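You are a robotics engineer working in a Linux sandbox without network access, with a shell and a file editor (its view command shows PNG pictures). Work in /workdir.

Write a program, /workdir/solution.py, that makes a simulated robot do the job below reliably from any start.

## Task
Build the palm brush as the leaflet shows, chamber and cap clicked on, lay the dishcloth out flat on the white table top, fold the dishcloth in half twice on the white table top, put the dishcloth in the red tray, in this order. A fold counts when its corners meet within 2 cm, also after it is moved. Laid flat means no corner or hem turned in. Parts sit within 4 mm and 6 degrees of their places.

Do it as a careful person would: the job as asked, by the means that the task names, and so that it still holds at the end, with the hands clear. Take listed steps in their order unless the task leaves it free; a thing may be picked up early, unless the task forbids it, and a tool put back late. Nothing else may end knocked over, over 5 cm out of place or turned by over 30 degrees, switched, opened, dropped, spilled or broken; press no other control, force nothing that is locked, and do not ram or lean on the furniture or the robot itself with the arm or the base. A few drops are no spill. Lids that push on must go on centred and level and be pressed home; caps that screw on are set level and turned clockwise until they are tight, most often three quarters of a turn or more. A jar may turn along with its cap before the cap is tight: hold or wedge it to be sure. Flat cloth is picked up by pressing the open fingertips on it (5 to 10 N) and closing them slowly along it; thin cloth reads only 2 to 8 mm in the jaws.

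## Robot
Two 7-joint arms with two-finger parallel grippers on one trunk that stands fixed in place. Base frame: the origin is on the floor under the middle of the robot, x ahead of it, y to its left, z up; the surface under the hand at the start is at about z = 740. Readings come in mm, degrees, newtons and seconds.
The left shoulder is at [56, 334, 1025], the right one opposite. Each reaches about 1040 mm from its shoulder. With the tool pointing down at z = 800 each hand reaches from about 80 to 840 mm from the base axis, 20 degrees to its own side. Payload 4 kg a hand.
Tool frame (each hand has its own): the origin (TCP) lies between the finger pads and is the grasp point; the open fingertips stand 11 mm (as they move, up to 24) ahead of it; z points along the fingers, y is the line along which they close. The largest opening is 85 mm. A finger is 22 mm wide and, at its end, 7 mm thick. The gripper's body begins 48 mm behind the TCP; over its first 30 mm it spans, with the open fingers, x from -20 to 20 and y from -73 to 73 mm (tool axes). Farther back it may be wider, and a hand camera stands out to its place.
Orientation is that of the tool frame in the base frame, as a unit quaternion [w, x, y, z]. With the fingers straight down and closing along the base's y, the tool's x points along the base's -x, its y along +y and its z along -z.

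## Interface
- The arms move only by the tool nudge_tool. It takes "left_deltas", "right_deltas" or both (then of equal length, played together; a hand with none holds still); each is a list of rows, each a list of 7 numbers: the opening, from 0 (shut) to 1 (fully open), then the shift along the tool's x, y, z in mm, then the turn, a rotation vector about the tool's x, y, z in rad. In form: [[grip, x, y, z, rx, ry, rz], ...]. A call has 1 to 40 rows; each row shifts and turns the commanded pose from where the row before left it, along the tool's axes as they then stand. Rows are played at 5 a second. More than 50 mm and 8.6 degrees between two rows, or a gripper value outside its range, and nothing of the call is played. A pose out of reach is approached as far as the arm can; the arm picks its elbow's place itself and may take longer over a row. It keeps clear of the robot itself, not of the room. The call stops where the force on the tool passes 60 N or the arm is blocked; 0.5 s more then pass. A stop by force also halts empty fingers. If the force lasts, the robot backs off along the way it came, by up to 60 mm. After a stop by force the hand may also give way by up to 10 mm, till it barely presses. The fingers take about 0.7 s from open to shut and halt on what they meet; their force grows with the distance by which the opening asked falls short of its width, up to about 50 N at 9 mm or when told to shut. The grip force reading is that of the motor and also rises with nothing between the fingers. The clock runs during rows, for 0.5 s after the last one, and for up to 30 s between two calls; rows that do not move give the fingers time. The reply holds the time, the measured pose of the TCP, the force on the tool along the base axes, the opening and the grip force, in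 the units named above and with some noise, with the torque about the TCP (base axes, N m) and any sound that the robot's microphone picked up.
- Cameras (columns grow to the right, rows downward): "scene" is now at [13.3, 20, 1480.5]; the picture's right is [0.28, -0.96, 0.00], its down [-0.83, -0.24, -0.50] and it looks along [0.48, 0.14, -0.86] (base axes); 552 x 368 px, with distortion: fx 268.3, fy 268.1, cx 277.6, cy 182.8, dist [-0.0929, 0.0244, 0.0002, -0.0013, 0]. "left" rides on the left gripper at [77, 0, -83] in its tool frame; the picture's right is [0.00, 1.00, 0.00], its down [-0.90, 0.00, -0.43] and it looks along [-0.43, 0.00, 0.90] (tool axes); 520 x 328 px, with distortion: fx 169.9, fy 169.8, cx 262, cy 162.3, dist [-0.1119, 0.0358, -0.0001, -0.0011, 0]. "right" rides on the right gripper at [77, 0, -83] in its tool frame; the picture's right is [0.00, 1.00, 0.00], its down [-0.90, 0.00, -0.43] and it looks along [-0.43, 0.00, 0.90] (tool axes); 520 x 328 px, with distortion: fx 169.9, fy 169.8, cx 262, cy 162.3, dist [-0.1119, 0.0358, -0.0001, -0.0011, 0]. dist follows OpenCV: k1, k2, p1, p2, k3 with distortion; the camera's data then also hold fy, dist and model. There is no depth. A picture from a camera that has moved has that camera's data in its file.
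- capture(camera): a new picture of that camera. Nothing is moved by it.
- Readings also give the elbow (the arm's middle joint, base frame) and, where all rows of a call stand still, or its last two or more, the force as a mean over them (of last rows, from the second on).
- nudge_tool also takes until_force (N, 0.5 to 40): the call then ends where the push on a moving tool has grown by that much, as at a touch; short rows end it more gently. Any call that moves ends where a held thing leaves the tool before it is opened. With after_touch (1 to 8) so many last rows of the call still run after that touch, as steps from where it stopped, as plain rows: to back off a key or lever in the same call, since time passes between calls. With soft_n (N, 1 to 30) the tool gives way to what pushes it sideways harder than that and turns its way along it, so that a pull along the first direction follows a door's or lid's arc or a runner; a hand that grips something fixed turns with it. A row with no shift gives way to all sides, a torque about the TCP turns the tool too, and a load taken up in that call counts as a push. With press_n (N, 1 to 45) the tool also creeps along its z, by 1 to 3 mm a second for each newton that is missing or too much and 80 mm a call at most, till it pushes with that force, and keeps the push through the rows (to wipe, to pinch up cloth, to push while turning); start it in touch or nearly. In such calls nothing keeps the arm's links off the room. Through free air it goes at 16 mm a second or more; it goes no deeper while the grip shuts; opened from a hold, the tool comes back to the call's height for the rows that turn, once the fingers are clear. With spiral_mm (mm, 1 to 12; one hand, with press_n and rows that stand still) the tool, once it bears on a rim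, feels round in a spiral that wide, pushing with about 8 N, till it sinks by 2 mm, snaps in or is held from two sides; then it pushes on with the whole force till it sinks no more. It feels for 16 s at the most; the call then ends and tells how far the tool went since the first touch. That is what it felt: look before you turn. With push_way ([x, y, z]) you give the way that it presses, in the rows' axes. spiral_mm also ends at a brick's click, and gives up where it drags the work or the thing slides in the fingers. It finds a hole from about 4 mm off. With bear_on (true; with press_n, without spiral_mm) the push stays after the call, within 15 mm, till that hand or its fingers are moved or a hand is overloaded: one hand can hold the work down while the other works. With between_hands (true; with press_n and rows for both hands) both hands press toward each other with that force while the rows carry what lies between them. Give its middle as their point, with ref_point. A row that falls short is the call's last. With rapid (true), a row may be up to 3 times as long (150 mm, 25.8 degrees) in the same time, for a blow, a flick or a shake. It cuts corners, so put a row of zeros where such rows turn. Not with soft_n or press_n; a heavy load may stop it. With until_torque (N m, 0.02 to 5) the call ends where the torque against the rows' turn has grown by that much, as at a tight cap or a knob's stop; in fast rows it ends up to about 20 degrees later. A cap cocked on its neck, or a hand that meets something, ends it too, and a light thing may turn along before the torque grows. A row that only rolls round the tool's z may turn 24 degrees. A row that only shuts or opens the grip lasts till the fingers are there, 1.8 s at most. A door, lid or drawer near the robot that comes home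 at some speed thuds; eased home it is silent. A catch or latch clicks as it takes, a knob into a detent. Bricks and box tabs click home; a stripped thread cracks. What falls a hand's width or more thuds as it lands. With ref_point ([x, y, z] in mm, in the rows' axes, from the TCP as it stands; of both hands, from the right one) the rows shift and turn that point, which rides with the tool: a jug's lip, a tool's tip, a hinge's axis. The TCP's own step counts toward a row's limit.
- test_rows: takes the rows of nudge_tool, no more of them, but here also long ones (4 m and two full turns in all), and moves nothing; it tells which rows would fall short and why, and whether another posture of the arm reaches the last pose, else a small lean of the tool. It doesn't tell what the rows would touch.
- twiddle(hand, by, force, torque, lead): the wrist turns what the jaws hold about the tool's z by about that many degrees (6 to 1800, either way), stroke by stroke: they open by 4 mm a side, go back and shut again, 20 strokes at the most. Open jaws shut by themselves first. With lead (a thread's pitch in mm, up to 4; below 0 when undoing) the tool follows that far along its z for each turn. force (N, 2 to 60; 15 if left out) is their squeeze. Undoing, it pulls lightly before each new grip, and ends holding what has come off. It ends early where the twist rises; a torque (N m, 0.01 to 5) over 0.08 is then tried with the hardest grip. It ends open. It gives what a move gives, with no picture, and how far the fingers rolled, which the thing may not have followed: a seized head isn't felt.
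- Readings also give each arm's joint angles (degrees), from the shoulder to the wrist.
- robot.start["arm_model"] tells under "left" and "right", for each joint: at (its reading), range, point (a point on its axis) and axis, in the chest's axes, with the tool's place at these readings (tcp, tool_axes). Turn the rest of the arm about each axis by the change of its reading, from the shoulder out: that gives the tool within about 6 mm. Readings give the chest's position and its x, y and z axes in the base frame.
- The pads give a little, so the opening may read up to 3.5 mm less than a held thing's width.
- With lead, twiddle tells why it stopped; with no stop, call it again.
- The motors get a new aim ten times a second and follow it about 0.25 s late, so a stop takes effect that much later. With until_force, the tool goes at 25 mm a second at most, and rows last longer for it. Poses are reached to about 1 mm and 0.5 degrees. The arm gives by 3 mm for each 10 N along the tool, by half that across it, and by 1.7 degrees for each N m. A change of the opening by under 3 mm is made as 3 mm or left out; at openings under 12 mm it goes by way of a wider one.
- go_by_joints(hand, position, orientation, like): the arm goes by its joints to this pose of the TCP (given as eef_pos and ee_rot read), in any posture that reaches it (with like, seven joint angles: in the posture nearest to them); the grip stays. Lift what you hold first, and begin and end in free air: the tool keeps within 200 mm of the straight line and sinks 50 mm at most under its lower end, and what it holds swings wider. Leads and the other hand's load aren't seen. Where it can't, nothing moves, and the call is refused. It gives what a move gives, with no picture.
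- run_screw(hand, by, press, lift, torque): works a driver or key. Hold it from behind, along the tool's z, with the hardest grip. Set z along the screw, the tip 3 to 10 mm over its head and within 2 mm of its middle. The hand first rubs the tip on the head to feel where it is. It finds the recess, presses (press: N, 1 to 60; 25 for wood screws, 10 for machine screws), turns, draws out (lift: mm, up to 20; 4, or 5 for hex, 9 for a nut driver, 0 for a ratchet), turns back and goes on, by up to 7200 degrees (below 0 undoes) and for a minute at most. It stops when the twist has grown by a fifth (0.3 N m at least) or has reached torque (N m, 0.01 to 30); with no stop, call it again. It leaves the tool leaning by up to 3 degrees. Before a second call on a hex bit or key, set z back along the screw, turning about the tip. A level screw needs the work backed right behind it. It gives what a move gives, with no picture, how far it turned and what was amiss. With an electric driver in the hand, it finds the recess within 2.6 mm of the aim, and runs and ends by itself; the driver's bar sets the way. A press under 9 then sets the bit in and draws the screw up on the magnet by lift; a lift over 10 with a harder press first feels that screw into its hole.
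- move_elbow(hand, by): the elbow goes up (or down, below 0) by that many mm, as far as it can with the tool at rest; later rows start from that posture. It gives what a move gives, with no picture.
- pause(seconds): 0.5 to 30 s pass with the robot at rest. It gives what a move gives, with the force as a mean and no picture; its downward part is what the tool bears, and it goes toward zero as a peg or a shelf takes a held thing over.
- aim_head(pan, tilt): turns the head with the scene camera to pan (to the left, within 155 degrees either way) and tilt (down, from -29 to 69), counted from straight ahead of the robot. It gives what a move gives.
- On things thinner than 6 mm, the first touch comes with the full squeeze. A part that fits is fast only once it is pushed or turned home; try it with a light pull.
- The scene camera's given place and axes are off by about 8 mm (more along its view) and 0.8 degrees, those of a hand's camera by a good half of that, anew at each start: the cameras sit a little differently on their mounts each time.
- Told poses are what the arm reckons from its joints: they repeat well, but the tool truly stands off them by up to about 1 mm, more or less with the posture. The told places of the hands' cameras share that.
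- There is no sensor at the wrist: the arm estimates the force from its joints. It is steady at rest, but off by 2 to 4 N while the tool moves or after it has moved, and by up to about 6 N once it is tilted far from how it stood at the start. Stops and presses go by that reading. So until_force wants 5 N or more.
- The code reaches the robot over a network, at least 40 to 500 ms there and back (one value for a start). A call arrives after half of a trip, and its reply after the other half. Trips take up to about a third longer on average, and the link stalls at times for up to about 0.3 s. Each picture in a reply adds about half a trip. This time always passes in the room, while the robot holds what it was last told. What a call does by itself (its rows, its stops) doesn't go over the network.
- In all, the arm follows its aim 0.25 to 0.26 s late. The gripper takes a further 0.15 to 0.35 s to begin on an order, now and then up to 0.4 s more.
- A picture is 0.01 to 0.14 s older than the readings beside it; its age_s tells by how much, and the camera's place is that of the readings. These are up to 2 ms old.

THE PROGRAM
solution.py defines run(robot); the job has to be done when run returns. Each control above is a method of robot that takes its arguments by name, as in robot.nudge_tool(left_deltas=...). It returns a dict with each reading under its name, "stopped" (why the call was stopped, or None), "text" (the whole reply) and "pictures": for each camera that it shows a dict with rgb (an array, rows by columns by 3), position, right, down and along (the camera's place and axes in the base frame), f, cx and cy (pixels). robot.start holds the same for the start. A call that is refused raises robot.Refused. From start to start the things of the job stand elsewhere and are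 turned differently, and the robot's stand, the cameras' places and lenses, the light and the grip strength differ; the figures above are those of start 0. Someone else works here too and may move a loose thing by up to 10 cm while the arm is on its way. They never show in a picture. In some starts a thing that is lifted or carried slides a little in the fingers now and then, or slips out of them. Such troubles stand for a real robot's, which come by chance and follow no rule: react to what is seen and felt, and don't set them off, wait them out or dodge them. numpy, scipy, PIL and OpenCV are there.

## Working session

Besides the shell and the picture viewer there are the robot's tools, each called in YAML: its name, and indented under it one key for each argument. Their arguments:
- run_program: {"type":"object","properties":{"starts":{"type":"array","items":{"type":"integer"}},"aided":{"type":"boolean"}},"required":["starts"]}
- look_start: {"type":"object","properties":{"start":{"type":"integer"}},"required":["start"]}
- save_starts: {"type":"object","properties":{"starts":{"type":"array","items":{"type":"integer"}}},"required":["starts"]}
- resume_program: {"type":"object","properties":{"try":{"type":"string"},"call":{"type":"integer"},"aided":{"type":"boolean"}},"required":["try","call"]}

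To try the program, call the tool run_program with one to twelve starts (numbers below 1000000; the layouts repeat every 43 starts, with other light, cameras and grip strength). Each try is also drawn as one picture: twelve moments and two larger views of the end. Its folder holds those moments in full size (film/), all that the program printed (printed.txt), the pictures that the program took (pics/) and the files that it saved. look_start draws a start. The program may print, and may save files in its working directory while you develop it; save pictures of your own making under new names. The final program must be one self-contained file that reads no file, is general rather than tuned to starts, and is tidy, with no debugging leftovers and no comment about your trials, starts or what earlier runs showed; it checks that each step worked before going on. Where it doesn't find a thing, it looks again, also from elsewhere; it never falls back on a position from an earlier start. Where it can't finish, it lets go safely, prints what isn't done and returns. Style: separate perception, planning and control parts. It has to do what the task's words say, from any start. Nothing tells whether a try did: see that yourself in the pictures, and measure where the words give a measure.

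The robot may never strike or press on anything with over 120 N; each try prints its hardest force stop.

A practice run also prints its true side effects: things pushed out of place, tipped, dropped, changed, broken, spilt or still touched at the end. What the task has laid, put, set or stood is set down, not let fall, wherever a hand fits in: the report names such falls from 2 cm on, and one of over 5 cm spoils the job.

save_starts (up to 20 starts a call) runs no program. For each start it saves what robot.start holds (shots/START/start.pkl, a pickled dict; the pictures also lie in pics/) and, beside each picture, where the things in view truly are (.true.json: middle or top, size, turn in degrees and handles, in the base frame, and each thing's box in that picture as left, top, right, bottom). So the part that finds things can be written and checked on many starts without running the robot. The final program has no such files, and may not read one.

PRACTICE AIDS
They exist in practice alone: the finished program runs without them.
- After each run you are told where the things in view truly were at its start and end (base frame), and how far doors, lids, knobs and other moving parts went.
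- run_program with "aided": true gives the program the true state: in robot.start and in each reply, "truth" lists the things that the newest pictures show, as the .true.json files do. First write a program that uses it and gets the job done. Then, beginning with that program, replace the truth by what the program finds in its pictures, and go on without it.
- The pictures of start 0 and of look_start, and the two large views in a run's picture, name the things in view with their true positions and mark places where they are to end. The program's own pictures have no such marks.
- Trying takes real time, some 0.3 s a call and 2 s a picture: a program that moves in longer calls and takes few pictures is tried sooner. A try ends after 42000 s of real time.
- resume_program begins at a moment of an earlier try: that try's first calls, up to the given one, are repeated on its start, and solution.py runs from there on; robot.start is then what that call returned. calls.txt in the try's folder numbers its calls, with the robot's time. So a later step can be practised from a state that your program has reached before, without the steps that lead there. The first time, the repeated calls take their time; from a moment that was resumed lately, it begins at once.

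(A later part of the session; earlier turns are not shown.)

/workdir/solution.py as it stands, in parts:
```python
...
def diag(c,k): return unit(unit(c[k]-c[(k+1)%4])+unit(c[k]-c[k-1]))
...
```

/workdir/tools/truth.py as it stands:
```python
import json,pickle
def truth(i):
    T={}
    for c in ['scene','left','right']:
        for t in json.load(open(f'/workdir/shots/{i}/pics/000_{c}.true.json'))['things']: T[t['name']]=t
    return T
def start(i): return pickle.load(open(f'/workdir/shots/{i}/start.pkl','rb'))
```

View /workdir/v/a.png

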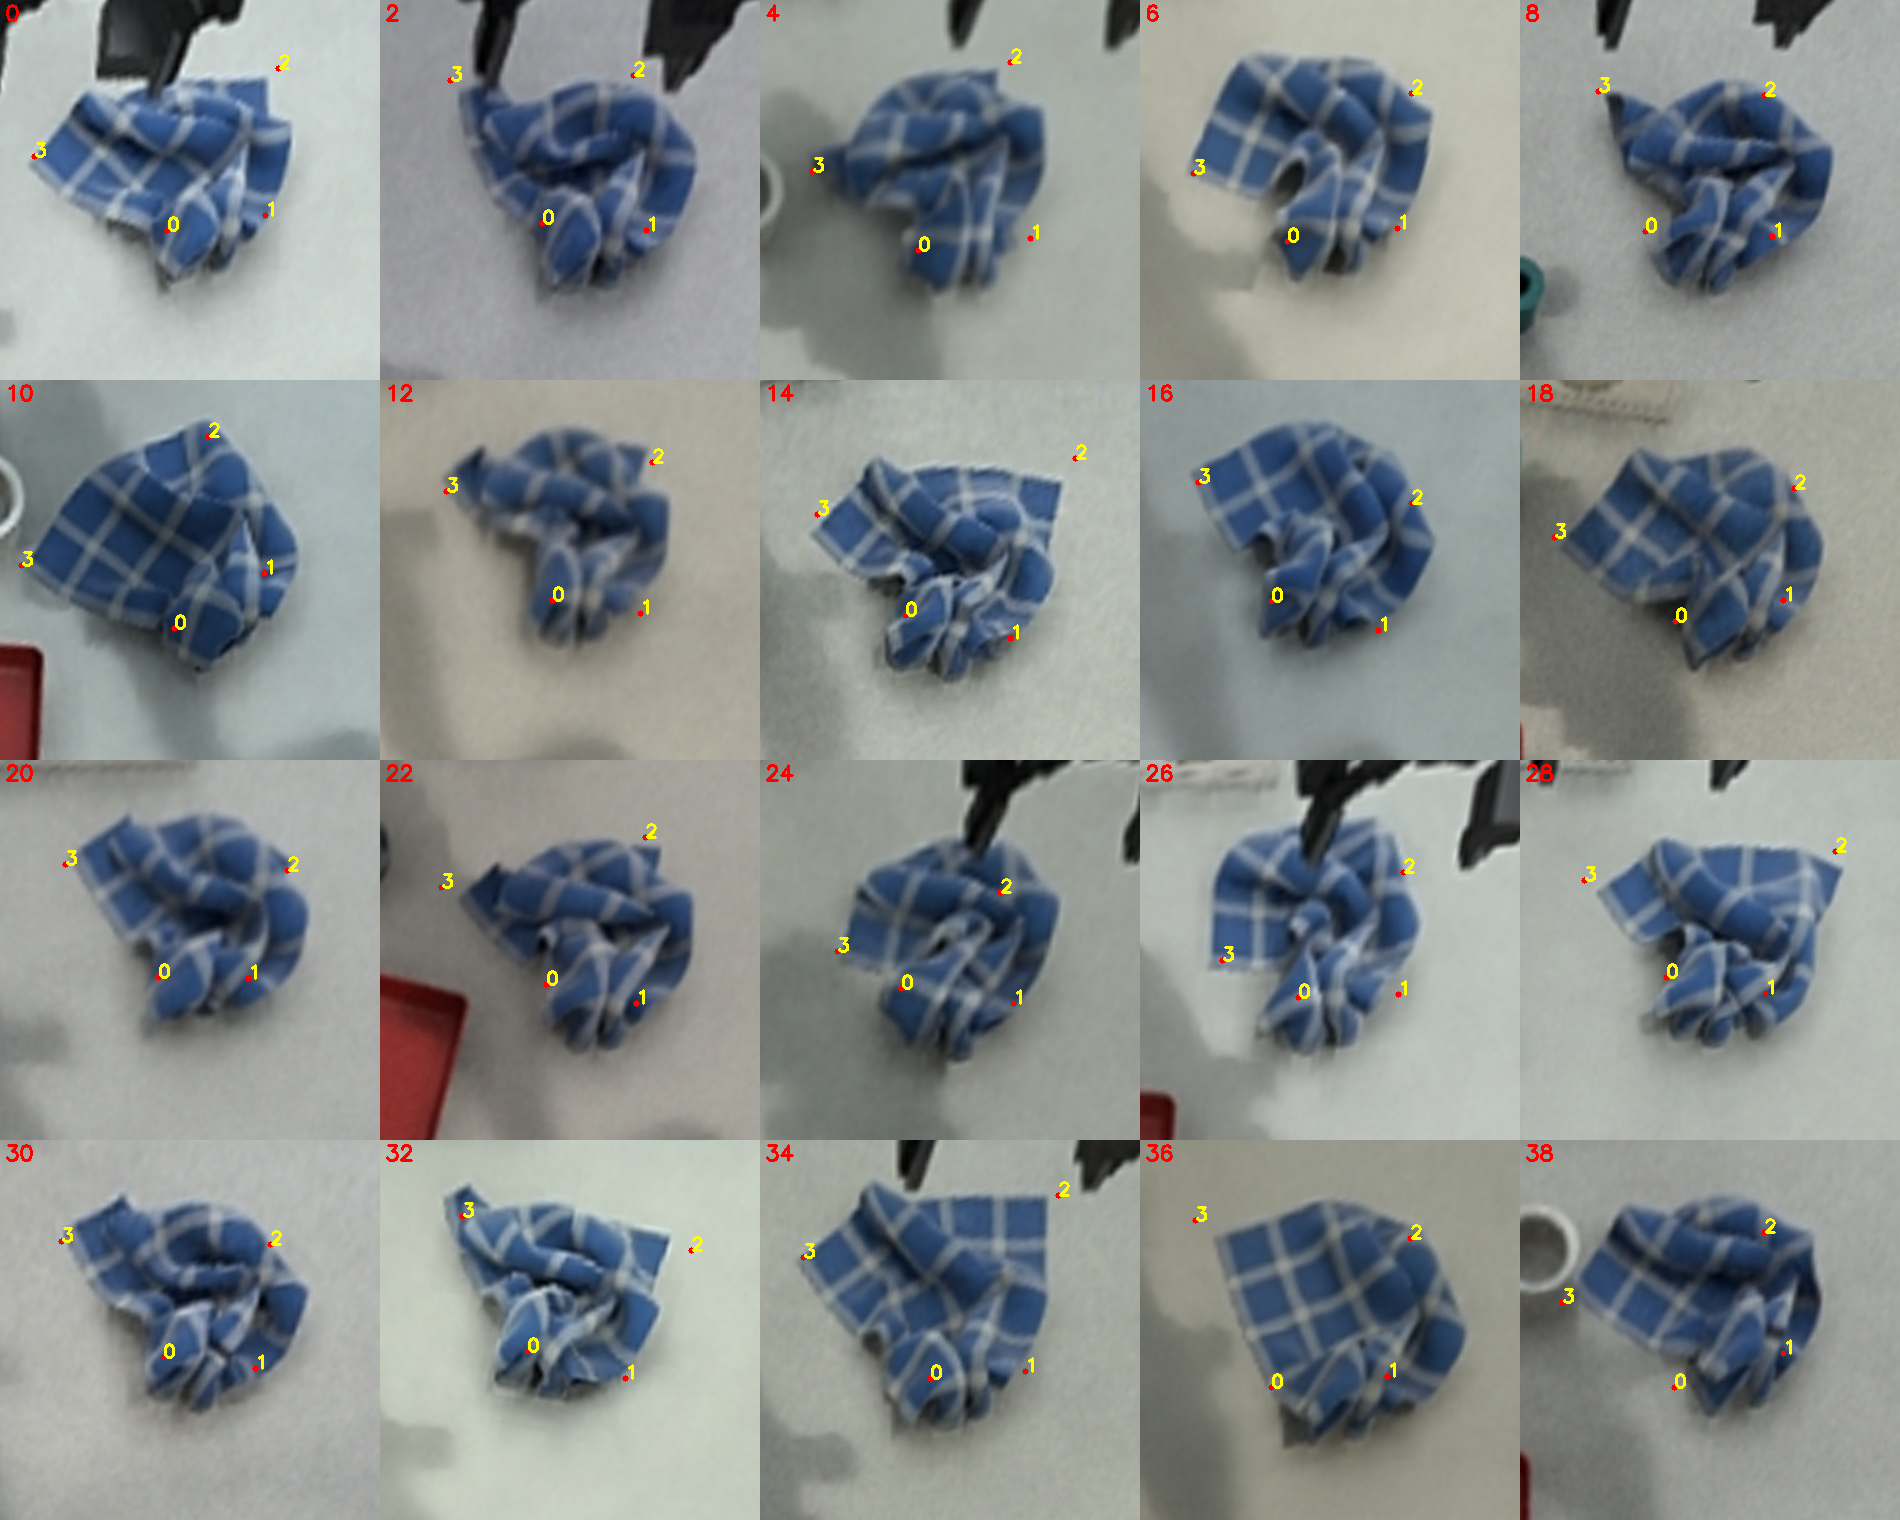

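View /workdir/v/b.png

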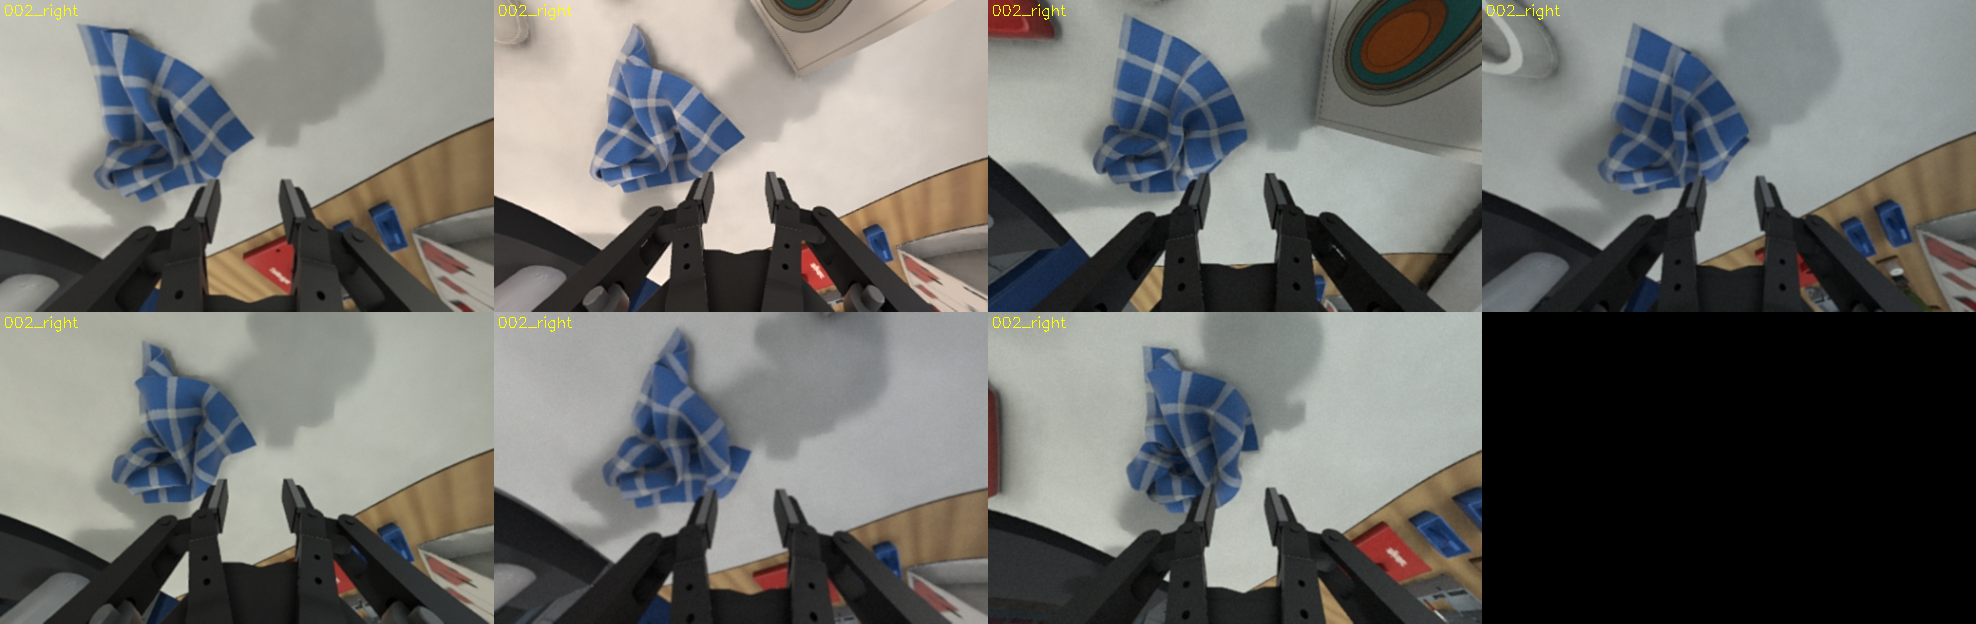

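```bash
cd /workdir && ls runs | head -8; sed -n '/^def run/,$p' runs/006_start*/solution.py; cut -c1-260 runs/006_start*/printed.txt | head -40; python - <<'E'
import sys; sys.path.insert(0,'tools')
from truth import *
import numpy as np, math
s=start(0); m=s['arm_model']['right']; print(m['range'], m['at']); print(s.keys())
SH={'l':np.array([60,330]),'r':np.array([60,-330])}
need=[];near=[]
for i in range(43):
    t=truth(i); d=np.array(t['drip dish']['centre'][:2]) if 'drip dish' in t else None
    P={n:np.array(t[n]['centre'][:2]) for n in('drain grid','bristle head','soap chamber','push cap','drip dish') if n in t}
    if d is None: print(i,'no dish'); continue
    for n,p in P.items():
        need.append(min(max(np.linalg.norm(p-S),np.linalg.norm(d-S)) for S in SH.values()))
        near.append(min(np.linalg.norm(p-q) for k,q in P.items() if k!=n))
print(np.percentile(need,[10,50,75,90,97,100]),np.percentile(near,[0,10,50]))
E
```

```text
004_start0
005_start1
006_start19
007_start0
008_start0
009_start0
010_start0
011_start0
def run(robot):
    b=Bot(robot)
    t=T(robot.start)
    h='left'
    b.go('right',[450,-350,1000],down())
    d=np.array(t['drip dish']['centre'])
    R=down(-20)
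    for n,w,tip in [('drain grid',55,749),('bristle head',54,758),('soap chamber',48,762),('push cap',34,750)]:
        c=t[n]['centre']; z=tip+reach(w)
        b.go(h,[c[0],c[1],900],R,min(1,(w+22)/85))
        b.go(h,[c[0],c[1],z+40],R)
        b.go(h,[c[0],c[1],z],R)
        b.go(h,None,None,(w-8)/85); st(b,h,'grip '+n)
        e=np.array(b.last[h+'_eef_pos'])-c; tr(b,n)
        b.go(h,[c[0],c[1],900],R)
        b.go(h,[d[0],d[1],900],R)
        b.cap(h,'held_'+n.replace(' ','_'))
        top={'drain grid':773,'bristle head':773,'soap chamber':805,'push cap':835}[n]
        b.go(h,[d[0],d[1],z-740+top+8],R); b.cap(h); st(b,h,'over'); tr(b,n)
        b.go(h,[d[0],d[1],z-740+top-35],R,step=2,until_force=6); st(b,h,'touch'); tr(b,n)
        b.cap(h)
        if n in('soap chamber','push cap'):
            for f in (8,16,24,32,40):
                b.play(h,[[b.grip[h],0,0,0,0,0,0]]*8,press_n=f); st(b,h,f'press {f}'); tr(b,n)
        b.go(h,None,None,(w+12)/85); st(b,h,'open'); tr(b,n)
        p=b.pose(h)[0]
        b.go(h,p+[0,0,50],R); b.cap(h); tr(b,n); tr(b,'drip dish')
        b.go(h,[d[0],d[1],900],R)
    b.go(h,[d[0]-70,d[1],900],down(-20,-25),1); b.cap(h)
grip drain grid 8.3 [649.7, 206.9, 769.2] F [3.0, 1.1, 0.4] w 54.4 44.8 []
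   truth drain grid ([650.0, 207.0, 748.0], 0, [740.0, 756.0])
over 13.1 [603.7, -53.6, 809.6] F [3.5, 1.0, -2.1] w 54.4 44.7 ['taken']
   truth drain grid ([604.0, -53.0, 788.0], 0, [780.0, 797.0])
touch 16.2 [604.2, -54.1, 793.8] F [1.1, 0.4, -1.0] w 54.4 44.3 ["stopped in row 12 (left hand): the force on the tool changed by as much as was asked; the commanded pose now lies on the row's line, as far along as the tool got"]
   truth drain grid ([605.0, -54.0, 773.0], 0, [764.0, 781.0])
open 17.2 [603.2, -54.4, 793.7] F [2.1, 0.6, 0.5] w 67.3 0.0 []
   truth drain grid ([604.0, -54.0, 756.0], 0, [748.0, 764.0])
   truth drain grid ([604.0, -54.0, 756.0], 0, [748.0, 764.0])
   truth drip dish ([604.0, -54.0, 756.0], 0, [740.0, 773.0])
grip bristle head 26.2 [572.4, 322.6, 778.2] F [1.5, 1.4, -1.6] w 53.0 36.1 []
   truth bristle head ([572.0, 323.0, 758.0], 0, [740.0, 776.0])
over 31.3 [603.8, -54.2, 820.8] F [1.8, 0.8, 1.0] w 53.0 36.0 ['taken']
   truth bristle head ([604.0, -54.0, 801.0], 0, [783.0, 819.0])
touch 34.6 [603.9, -54.7, 802.3] F [2.2, 2.8, 0.4] w 53.0 35.2 ["stopped in row 13 (left hand): the force on the tool changed by as much as was asked; the commanded pose now lies on the row's line, as far along as the tool got"]
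   truth bristle head ([604.0, -54.0, 782.0], 0, [764.0, 800.0])
open 35.8 [604.0, -54.7, 802.2] F [2.4, 2.7, -0.2] w 66.0 0.0 []
   truth bristle head ([604.0, -54.0, 782.0], 0, [764.0, 800.0])
   truth bristle head ([604.0, -54.0, 782.0], 0, [764.0, 800.0])
   truth drip dish ([604.0, -54.0, 756.0], 0, [740.0, 773.0])
grip soap chamber 43.2 [538.3, 141.0, 783.3] F [1.5, 0.9, 0.1] w 47.6 45.0 []
   truth soap chamber ([539.0, 141.0, 759.0], 0, [740.0, 778.0])
over 47.4 [604.2, -54.0, 856.8] F [0.3, 1.1, -1.3] w 47.6 44.5 ['taken']
   truth soap chamber ([605.0, -54.0, 833.0], 0, [814.0, 852.0])
touch 50.5 [604.3, -54.8, 837.9] F [0.1, 1.5, 0.5] w 47.6 44.9 ["stopped in row 13 (left hand): the force on the tool changed by as much as was asked; the commanded pose now lies on the row's line, as far along as the tool got"]
   truth soap chamber ([605.0, -55.0, 813.0], 0, [794.0, 832.0])
press 8 52.7 [604.5, -55.0, 837.7] F [-0.9, 1.7, 7.9] w 47.6 44.8 []
   truth soap chamber ([606.0, -55.0, 813.0], 0, [794.0, 832.0])
press 16 54.9 [604.7, -55.0, 837.6] F [-1.9, 4.4, 16.9] w 47.6 45.1 []
   truth soap chamber ([606.0, -55.0, 813.0], 0, [794.0, 832.0])
press 24 57.2 [605.2, -55.5, 837.1] F [-3.7, 6.3, 24.1] w 47.6 45.1 []
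   truth soap chamber ([606.0, -55.0, 813.0], 1, [794.0, 832.0])
press 32 59.3 [606.9, -56.5, 827.3] F [0.0, 3.3, 28.6] w 46.2 40.5 ['heard: snap']
   truth soap chamber ([606.0, -56.0, 812.0], 0, [793.0, 831.0])
press 40 61.6 [607.9, -57.0, 822.2] F [-3.9, 5.5, 40.6] w 46.2 39.8 []
   truth soap chamber ([607.0, -56.0, 812.0], 0, [793.0, 831.0])
open 63.6 [607.9, -56.8, 822.3] F [1.1, -0.7, 0.8] w 60.5 0.1 []
   truth soap chamber ([607.0, -56.0, 812.0], 0, [793.0, 831.0])
   truth soap chamber ([607.0, -56.0, 812.0], 0, [793.0, 831.0])
   truth drip dish ([604.0, -54.0, 756.0], 0, [740.0, 773.0])
[[-175.0, 175.0], [-126.0, 126.0], [-175.0, 175.0], [2.0, 145.0], [-175.0, 175.0], [-117.0, 117.0], [-175.0, 175.0]] [12.29, 24.1, -29.0, 81.68, 11.69, 77.23, 138.24]
dict_keys(['stopped', 'text', 'time', 'left_eef_pos', 'left_ee_rot', 'left_wrist_force', 'left_wrist_torque', 'left_grip_width', 'left_grasp_force', 'left_joint angles', 'left_elbow', 'right_eef_pos', 'right_ee_rot', 'right_wrist_force', 'right_wrist_torque', 'right_grip_width', 'right_grasp_force', 'right_joint angles', 'right_elbow', 'chest position', 'chest axes', 'head pan, tilt', 'pictures', 'arm_model'])
[568.54130056 639.53107821 684.44576118 706.2365043  732.04611641
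 837.85499939] [ 79.51100553  85.61541917 110.571244  ]
```

```bash
mkdir -p /workdir/f /workdir/d && cd /workdir
cat > mk <<'E'
#!/bin/bash
cd /workdir
python - "$@" <<'P'
import sys,glob
s='\n\n'.join(open(f).read().rstrip('\n')+'\n' for f in sorted(glob.glob('f/*.py')))
if len(sys.argv)>1: s+='\n\n'+open('d/common.py').read()+'\n'+open('d/'+sys.argv[1]+'.py').read()
open('solution.py','w').write(s); compile(s,'solution.py','exec')
P
E
chmod +x mk
cat > f/00_head.py <<'E'
"""Build the palm brush, lay the dishcloth flat, fold it twice and put it in the tray.

The file has five parts: geometry, perception (pictures to measurements), planning
(measurements to poses), control (poses to robot calls) and the job that joins them.
Lengths are in mm, angles in degrees, forces in N; places are in the base frame.
"""
import math
from dataclasses import dataclass, field, replace

import cv2
import numpy as np
from scipy.optimize import least_squares
from scipy.spatial.transform import Rotation

HANDS = ("left", "right")
SIDE = {"left": 1, "right": -1}
SHOULDER = {"left": np.array([60.0, 330.0, 1025.0]), "right": np.array([60.0, -330.0, 1025.0])}
WRIST_TO_TCP = 309.5
WRIST_RANGE = (255.0, 722.0)  # usable distances from shoulder to wrist
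FULL_OPEN = 85.0
TABLE_Z = 740.0

TRAY_SIZE = (210.0, 200.0)
TRAY_RIM_Z = TABLE_Z + 28
TRAY_FLOOR_Z = TABLE_Z + 4
CLOTH_SIDE = 296.0


class Trouble(Exception):
    """A step did not go as planned."""
E
cat > f/10_geometry.py <<'E'
# ======================================================================================
# Geometry
# ======================================================================================

POINTING_DOWN = np.diag([-1.0, 1.0, -1.0])


def norm(vector):
    return float(np.linalg.norm(vector))


def unit(vector):
    return np.asarray(vector, float) / max(norm(vector), 1e-9)


def heading(vector):
    return math.degrees(math.atan2(vector[1], vector[0]))


def toward(degrees):
    return np.array([math.cos(math.radians(degrees)), math.sin(math.radians(degrees))])


def left_of(vector):
    return np.array([-vector[1], vector[0]])


def wrap(degrees, period=360.0):
    return (degrees + period / 2) % period - period / 2


def at_height(xy, z):
    """Points of the plane, one or many, raised to height z."""
    xy = np.asarray(xy, float)[..., :2]
    return np.concatenate([xy, np.broadcast_to(z, xy.shape[:-1])[..., None]], axis=-1)


def turning(rotation_vector):
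    return Rotation.from_rotvec(np.radians(rotation_vector)).as_matrix()


def finger_reach(width):
    """How far the fingertips stand ahead of the TCP at this opening."""
    return math.sqrt(57.15 ** 2 - (width / 2 - 5.8) ** 2) - 33.05


@dataclass(frozen=True)
class Pose:
    """A hand's place and opening.

    The hand is turned by yaw about the vertical (not wrapped, since the wrist cannot spin
    freely; at 0 its camera is on the robot's side), then its wrist leans along the
    horizontal vector lean, whose length is the angle.
    """

    tcp: np.ndarray
    yaw: float
    lean: np.ndarray = field(default_factory=lambda: np.zeros(2))
    width: float = 0.0

    @property
    def axes(self):
        return turning([*left_of(self.lean), 0]) @ turning([0, 0, self.yaw]) @ POINTING_DOWN

    @property
    def tip(self):
        return self.tcp + self.axes[:, 2] * finger_reach(self.width)

    @property
    def wrist(self):
        return self.tcp - self.axes[:, 2] * WRIST_TO_TCP

    @staticmethod
    def at_tip(tip, yaw, lean=(0, 0), width=0.0):
        """The pose whose fingertips are centred on tip."""
        pose = Pose(np.asarray(tip, float), yaw, np.asarray(lean, float), width)
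        return pose.shifted(-pose.axes[:, 2] * finger_reach(width))

    def shifted(self, shift):
        return replace(self, tcp=self.tcp + shift)

    def raised(self, rise):
        return self.shifted([0, 0, rise])

    def tip_at(self, z):
        return self.raised(z - self.tip[2])

    def opened(self, width):
        """The same place for the TCP, at another opening."""
        return replace(self, width=width)

    def spread(self, width):
        """The same place for the fingertips, at another opening."""
        return Pose.at_tip(self.tip, self.yaw, self.lean, width)

    def blend(self, other, share):
        def mix(a, b):
            return a + (b - a) * share
        return Pose(mix(self.tcp, other.tcp), mix(self.yaw, other.yaw),
                    mix(self.lean, other.lean), mix(self.width, other.width))


def wrist_turn(hand, place, yaw):
    """How far this yaw winds the wrist from its stop: from 0 to about 345 degrees."""
    return SIDE[hand] * (yaw - heading(np.asarray(place)[:2] - SHOULDER[hand][:2]))


def unwound(hand, place, yaw):
    """The value of this yaw that the hand's wrist can take at this place."""
    turn = wrist_turn(hand, place, yaw)
    return yaw + SIDE[hand] * ((turn + 10) % 360 - 10 - turn)


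def tool_axes(reading, hand):
    w, x, y, z = reading[hand + "_ee_rot"]
    return Rotation.from_quat([x, y, z, w]).as_matrix()
E
cat > f/20_view.py <<'E'
# ======================================================================================
# Perception
# ======================================================================================

# What the gripper may hide from its own camera, as points of the tool frame.
GRIPPER_OUTLINE = np.array([[20, -95, -50], [14, -58, 27], [14, 58, 27], [20, 95, -50]], float)


class View:
    """A picture with the place of its camera. A hand's camera also knows the tool's pose."""

    def __init__(self, picture, tcp=None, axes=None, mount_error=None):
        self.rgb = np.asarray(picture["rgb"], np.float32)
        self.focal = np.array([picture["f"], picture.get("fy", picture["f"])], float)
        self.centre = np.array([picture["cx"], picture["cy"]], float)
        self.distortion = np.array(picture.get("dist", np.zeros(5)), float)
        self.told_position = np.array(picture["position"], float)
        told = np.array([picture["right"], picture["down"], picture["along"]], float).T
        self.told_axes = Rotation.from_matrix(told).as_matrix()
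        self.tcp, self.tool = tcp, axes
        self.correct(np.zeros(6) if mount_error is None else mount_error)

    def correct(self, mount_error):
        """Apply the camera's error on its mount: a shift and a turn, in its own axes."""
        self.position = self.told_position + self.told_axes @ mount_error[:3]
        self.axes = self.told_axes @ turning(mount_error[3:])

    def project(self, points):
        """Pixels (column, row) of points; far outside the picture for those out of view."""
        local = (np.asarray(points, float) - self.position) @ self.axes
        depth = np.maximum(local[..., 2], 1e-3)
        x, y = np.clip(local[..., 0] / depth, -4, 4), np.clip(local[..., 1] / depth, -4, 4)
        k1, k2, p1, p2, k3 = self.distortion
        r2 = x * x + y * y
        gain = 1 + r2 * (k1 + r2 * (k2 + r2 * k3))
        bent = np.stack([x * gain + 2 * p1 * x * y + p2 * (r2 + 2 * x * x),
                         y * gain + 2 * p2 * x * y + p1 * (r2 + 2 * y * y)], axis=-1)
        return bent * self.focal + self.centre

    def on_plane(self, pixels, z):
        """Where the rays through these pixels meet the level plane at height z."""
        bent = (np.asarray(pixels, float).reshape(-1, 1, 2) - self.centre) / self.focal
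        stop = (cv2.TERM_CRITERIA_COUNT, 25, 0)
        flat = cv2.undistortPointsIter(bent, np.eye(3), self.distortion, None, None, stop)
        rays = at_height(flat[:, 0], 1.0) @ self.axes.T
        return self.position[:2] + rays[:, :2] * ((z - self.position[2]) / rays[:, 2:])

    def sample(self, pixels, image=None):
        pixels = np.asarray(pixels, np.float32)
        return cv2.remap(self.rgb if image is None else image, pixels[..., 0], pixels[..., 1],
                         cv2.INTER_LINEAR, borderMode=cv2.BORDER_REPLICATE)

    def shows(self, pixels, past_gripper=True):
        """Which pixels lie in the picture and, if asked, clear of the gripper."""
        rows, columns = self.rgb.shape[:2]
        u, v = pixels[..., 0], pixels[..., 1]
        inside = (u > 1) & (u < columns - 2) & (v > 1) & (v < rows - 2)
        if past_gripper and self.tool is not None:
            outline = self.project(self.tcp + GRIPPER_OUTLINE @ self.tool.T)
            inside &= v < np.interp(u, outline[:, 0], outline[:, 1], left=rows, right=rows)
        return inside
E
cat > f/60_control.py <<'E'
# ======================================================================================
# Control
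# ======================================================================================

class Arms:
    """Moves the two hands along straight lines and keeps the latest readings."""

    def __init__(self, robot):
        self.robot = robot
        self.reading = dict(robot.start)
        self.asked_width = {hand: min(self.width(hand), FULL_OPEN) for hand in HANDS}
        self.asked_yaw = {hand: 0.0 for hand in HANDS}
        self.mount_error = {camera: np.zeros(6) for camera in (*HANDS, "scene")}

    # Readings

    def width(self, hand):
        return self.reading[hand + "_grip_width"]

    def squeeze(self, hand):
        return self.reading[hand + "_grasp_force"]

    def force(self, hand):
        return np.array(self.reading[hand + "_wrist_force"], float)

    def heard(self, sound):
        return any(line.startswith("heard") and sound in line
                   for line in self.reading["text"].splitlines())

    def pose(self, hand):
        axes = tool_axes(self.reading, hand)
        lean = unit(-axes[:2, 2]) * math.degrees(math.acos(min(1.0, -axes[2, 2])))
        upright = turning([*left_of(lean), 0]).T @ axes
        yaw = self.asked_yaw[hand] + wrap(heading(upright[:2, 1]) - 90 - self.asked_yaw[hand])
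        tcp = np.array(self.reading[hand + "_eef_pos"], float)
        return Pose(tcp, yaw, lean, self.asked_width[hand])

    def look(self, camera):
        reply = self.robot.capture(camera=camera)
        picture, error = reply["pictures"][camera], self.mount_error[camera]
        if camera == "scene":
            return View(picture, mount_error=error)
        tcp = np.array(self.reading[camera + "_eef_pos"], float)
        return View(picture, tcp, tool_axes(self.reading, camera), error)

    # Moves

    @staticmethod
    def _row(before, after):
        shift = before.axes.T @ (after.tcp - before.tcp)
        turn = Rotation.from_matrix(before.axes.T @ after.axes).as_rotvec()
        return [float(x) for x in (np.clip(after.width / FULL_OPEN, 0, 1), *shift, *turn)]

    def _steps(self, way, step, turn):
        """Cut a way, a list of {hand: pose}, into the poses of single rows."""
        now = {hand: self.pose(hand) for hand in HANDS if any(hand in stop for stop in way)}
        steps = [now]
        for stop in way:
            goal = {**now, **stop}
            count = 1
            for hand in now:
                a, b = now[hand], goal[hand]
                angle = math.hypot(b.yaw - a.yaw, norm(b.lean - a.lean))
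                count = max(count, math.ceil(norm(b.tcp - a.tcp) / step), math.ceil(angle / turn))
            steps += [{hand: now[hand].blend(goal[hand], (i + 1) / count) for hand in now}
                      for i in range(count)]
            now = goal
        return steps

    def _rows(self, steps):
        return {hand + "_deltas": [self._row(a[hand], b[hand]) for a, b in zip(steps, steps[1:])]
                for hand in steps[0]}

    def _play(self, steps, **options):
        """Play the steps; return the reason if they were cut short."""
        for first in range(0, len(steps) - 1, 40):
            part = steps[first:first + 41]
            self.reading.update(self.robot.nudge_tool(**self._rows(part), **options))
            for hand, pose in part[-1].items():
                self.asked_width[hand] = pose.width
                self.asked_yaw[hand] = min((s[hand] for s in part),
                                           key=lambda p: self._distance(hand, p)).yaw
            if self.reading["stopped"]:
                return self.reading["stopped"]
            if "out of reach" in self.reading["text"]:
                return "out of reach"
        return None

    def _distance(self, hand, pose):
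        """How far the hand is from a pose; a degree counts like a millimetre."""
        turn = Rotation.from_matrix(tool_axes(self.reading, hand).T @ pose.axes).magnitude()
        return norm(pose.tcp - self.reading[hand + "_eef_pos"]) + math.degrees(turn)

    def move(self, *way, step=30.0, turn=6.0, within=8.0, **options):
        """Go through the stops of a way. Raise Trouble if the hands do not arrive."""
        steps = self._steps(way, step, turn)
        reason = self._play(steps, **options)
        if reason and "left the tool" in reason and len(way) == 1:
            reason = self._play(self._steps(way, step, turn), **options)
        if reason and any(self._distance(hand, pose) > within for hand, pose in steps[-1].items()):
            raise Trouble(f"a move ended early ({reason})")

    def travel(self, *way):
        """Move quickly through free air."""
        self.move(*way, step=60.0, turn=16.0, rapid=True)

    def settle(self, goal, step=15.0):
        """Move, then take out what error is left."""
        self.move(goal, step=step)
        if any(norm(self.pose(hand).tcp - pose.tcp) > 0.6 for hand, pose in goal.items()):
            self.move(goal)
E
cat > d/common.py <<'E'
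import pickle, os, re
def startno(): return int(re.findall(r'start(\d+)',os.getcwd())[-1])
def runno(): return int(re.findall(r'(\d+)_start\d+',os.getcwd())[-1])
TRUTH={}
def note_truth(r):
    t=r.get('truth')
    if t is None: return
    if isinstance(t,dict) and 'things' in t: t=t['things']
    for x in t: TRUTH[x['name']]=x
class Spy:
    """dev wrapper: records truth and pictures"""
    def __init__(s,robot):
        s.r=robot; s.start=robot.start; s.Refused=robot.Refused; s.last=dict(robot.start); s.n=0; s.tag='x'; note_truth(robot.start)
    def __getattr__(s,k):
        f=getattr(s.r,k)
        def g(**kw):
            r=f(**kw); note_truth(r)
            if k=='capture':
                c=kw['camera']; s.n+=1
                pic=dict(r['pictures'][c]); pic['rgb']=np.asarray(pic['rgb'],np.uint8)
                pickle.dump({'cam':c,'pic':pic,'truth':dict(TRUTH),'read':{a:b for a,b in s.last.items() if a not in('pictures','truth','arm_model')}},open(f'v{s.n:03d}_{s.tag}_{c}.pkl','wb'))
            elif k!='test_rows':
                s.last.update(r)
                x=[x[:230] for x in r['text'].split('\n') if 'reach' in x or ('stopped' in x and 'as much as was asked' not in x) or 'heard' in x]
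                if x: print('  !',r['time'],x)
            return r
        return g
E
cat > d/survey.py <<'E'
def leaned(hand,tip,yaw,width):
    v=unit(SHOULDER[hand][:2]-np.array(tip[:2]))
    for a in range(0,60,2):
        p=Pose.at_tip(tip,yaw,v*a,width)
        if norm(p.wrist-SHOULDER[hand])<715: break
    return p
def run(robot):
    robot=Spy(robot); A=Arms(robot)
    park={h:Pose.at_tip([330,SIDE[h]*520,1030],SIDE[h]*90,width=85) for h in HANDS}
    A.travel(park); robot.aim_head(pan=0,tilt=56); robot.tag='over'; A.look('scene')
    T=np.array(TRUTH['red tray']['centre'][:2])
    for h in HANDS:
        robot.tag='tray'; az=heading(T-SHOULDER[h][:2])
        for turn,z in ((45,990),(135,860),(225,990),(315,860)):
            yaw=az+SIDE[h]*turn
            A.travel({h:leaned(h,[*(T+toward(yaw)*(50 if z>900 else 55)),z],yaw,85)}); A.look(h)
        A.travel({h:A.pose(h).tip_at(950)})
        for n in ('drip dish','drain grid','bristle head','soap chamber','push cap','dishcloth'):
            c=np.array(TRUTH[n]['centre'][:2])
            if min(HANDS,key=lambda k:norm(c-SHOULDER[k][:2]))!=h: continue
            robot.tag=n.replace(' ','-'); yaw=heading(c-SHOULDER[h][:2])+SIDE[h]*(180 if n!='dishcloth' else 90)
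            A.travel({h:leaned(h,[*(c+toward(yaw)*35),900 if n!='dishcloth' else 990],yaw,85)}); A.look(h)
            if n!='dishcloth':
                A.travel({h:leaned(h,[*(c+toward(yaw)*5),815],yaw,85)}); A.look(h); A.travel({h:A.pose(h).tip_at(880)})
        A.travel({h:A.pose(h).tip_at(980)}); A.travel({h:park[h]})
    print(A.reading['time'])
E
./mk survey
```

```text
(no output)
```

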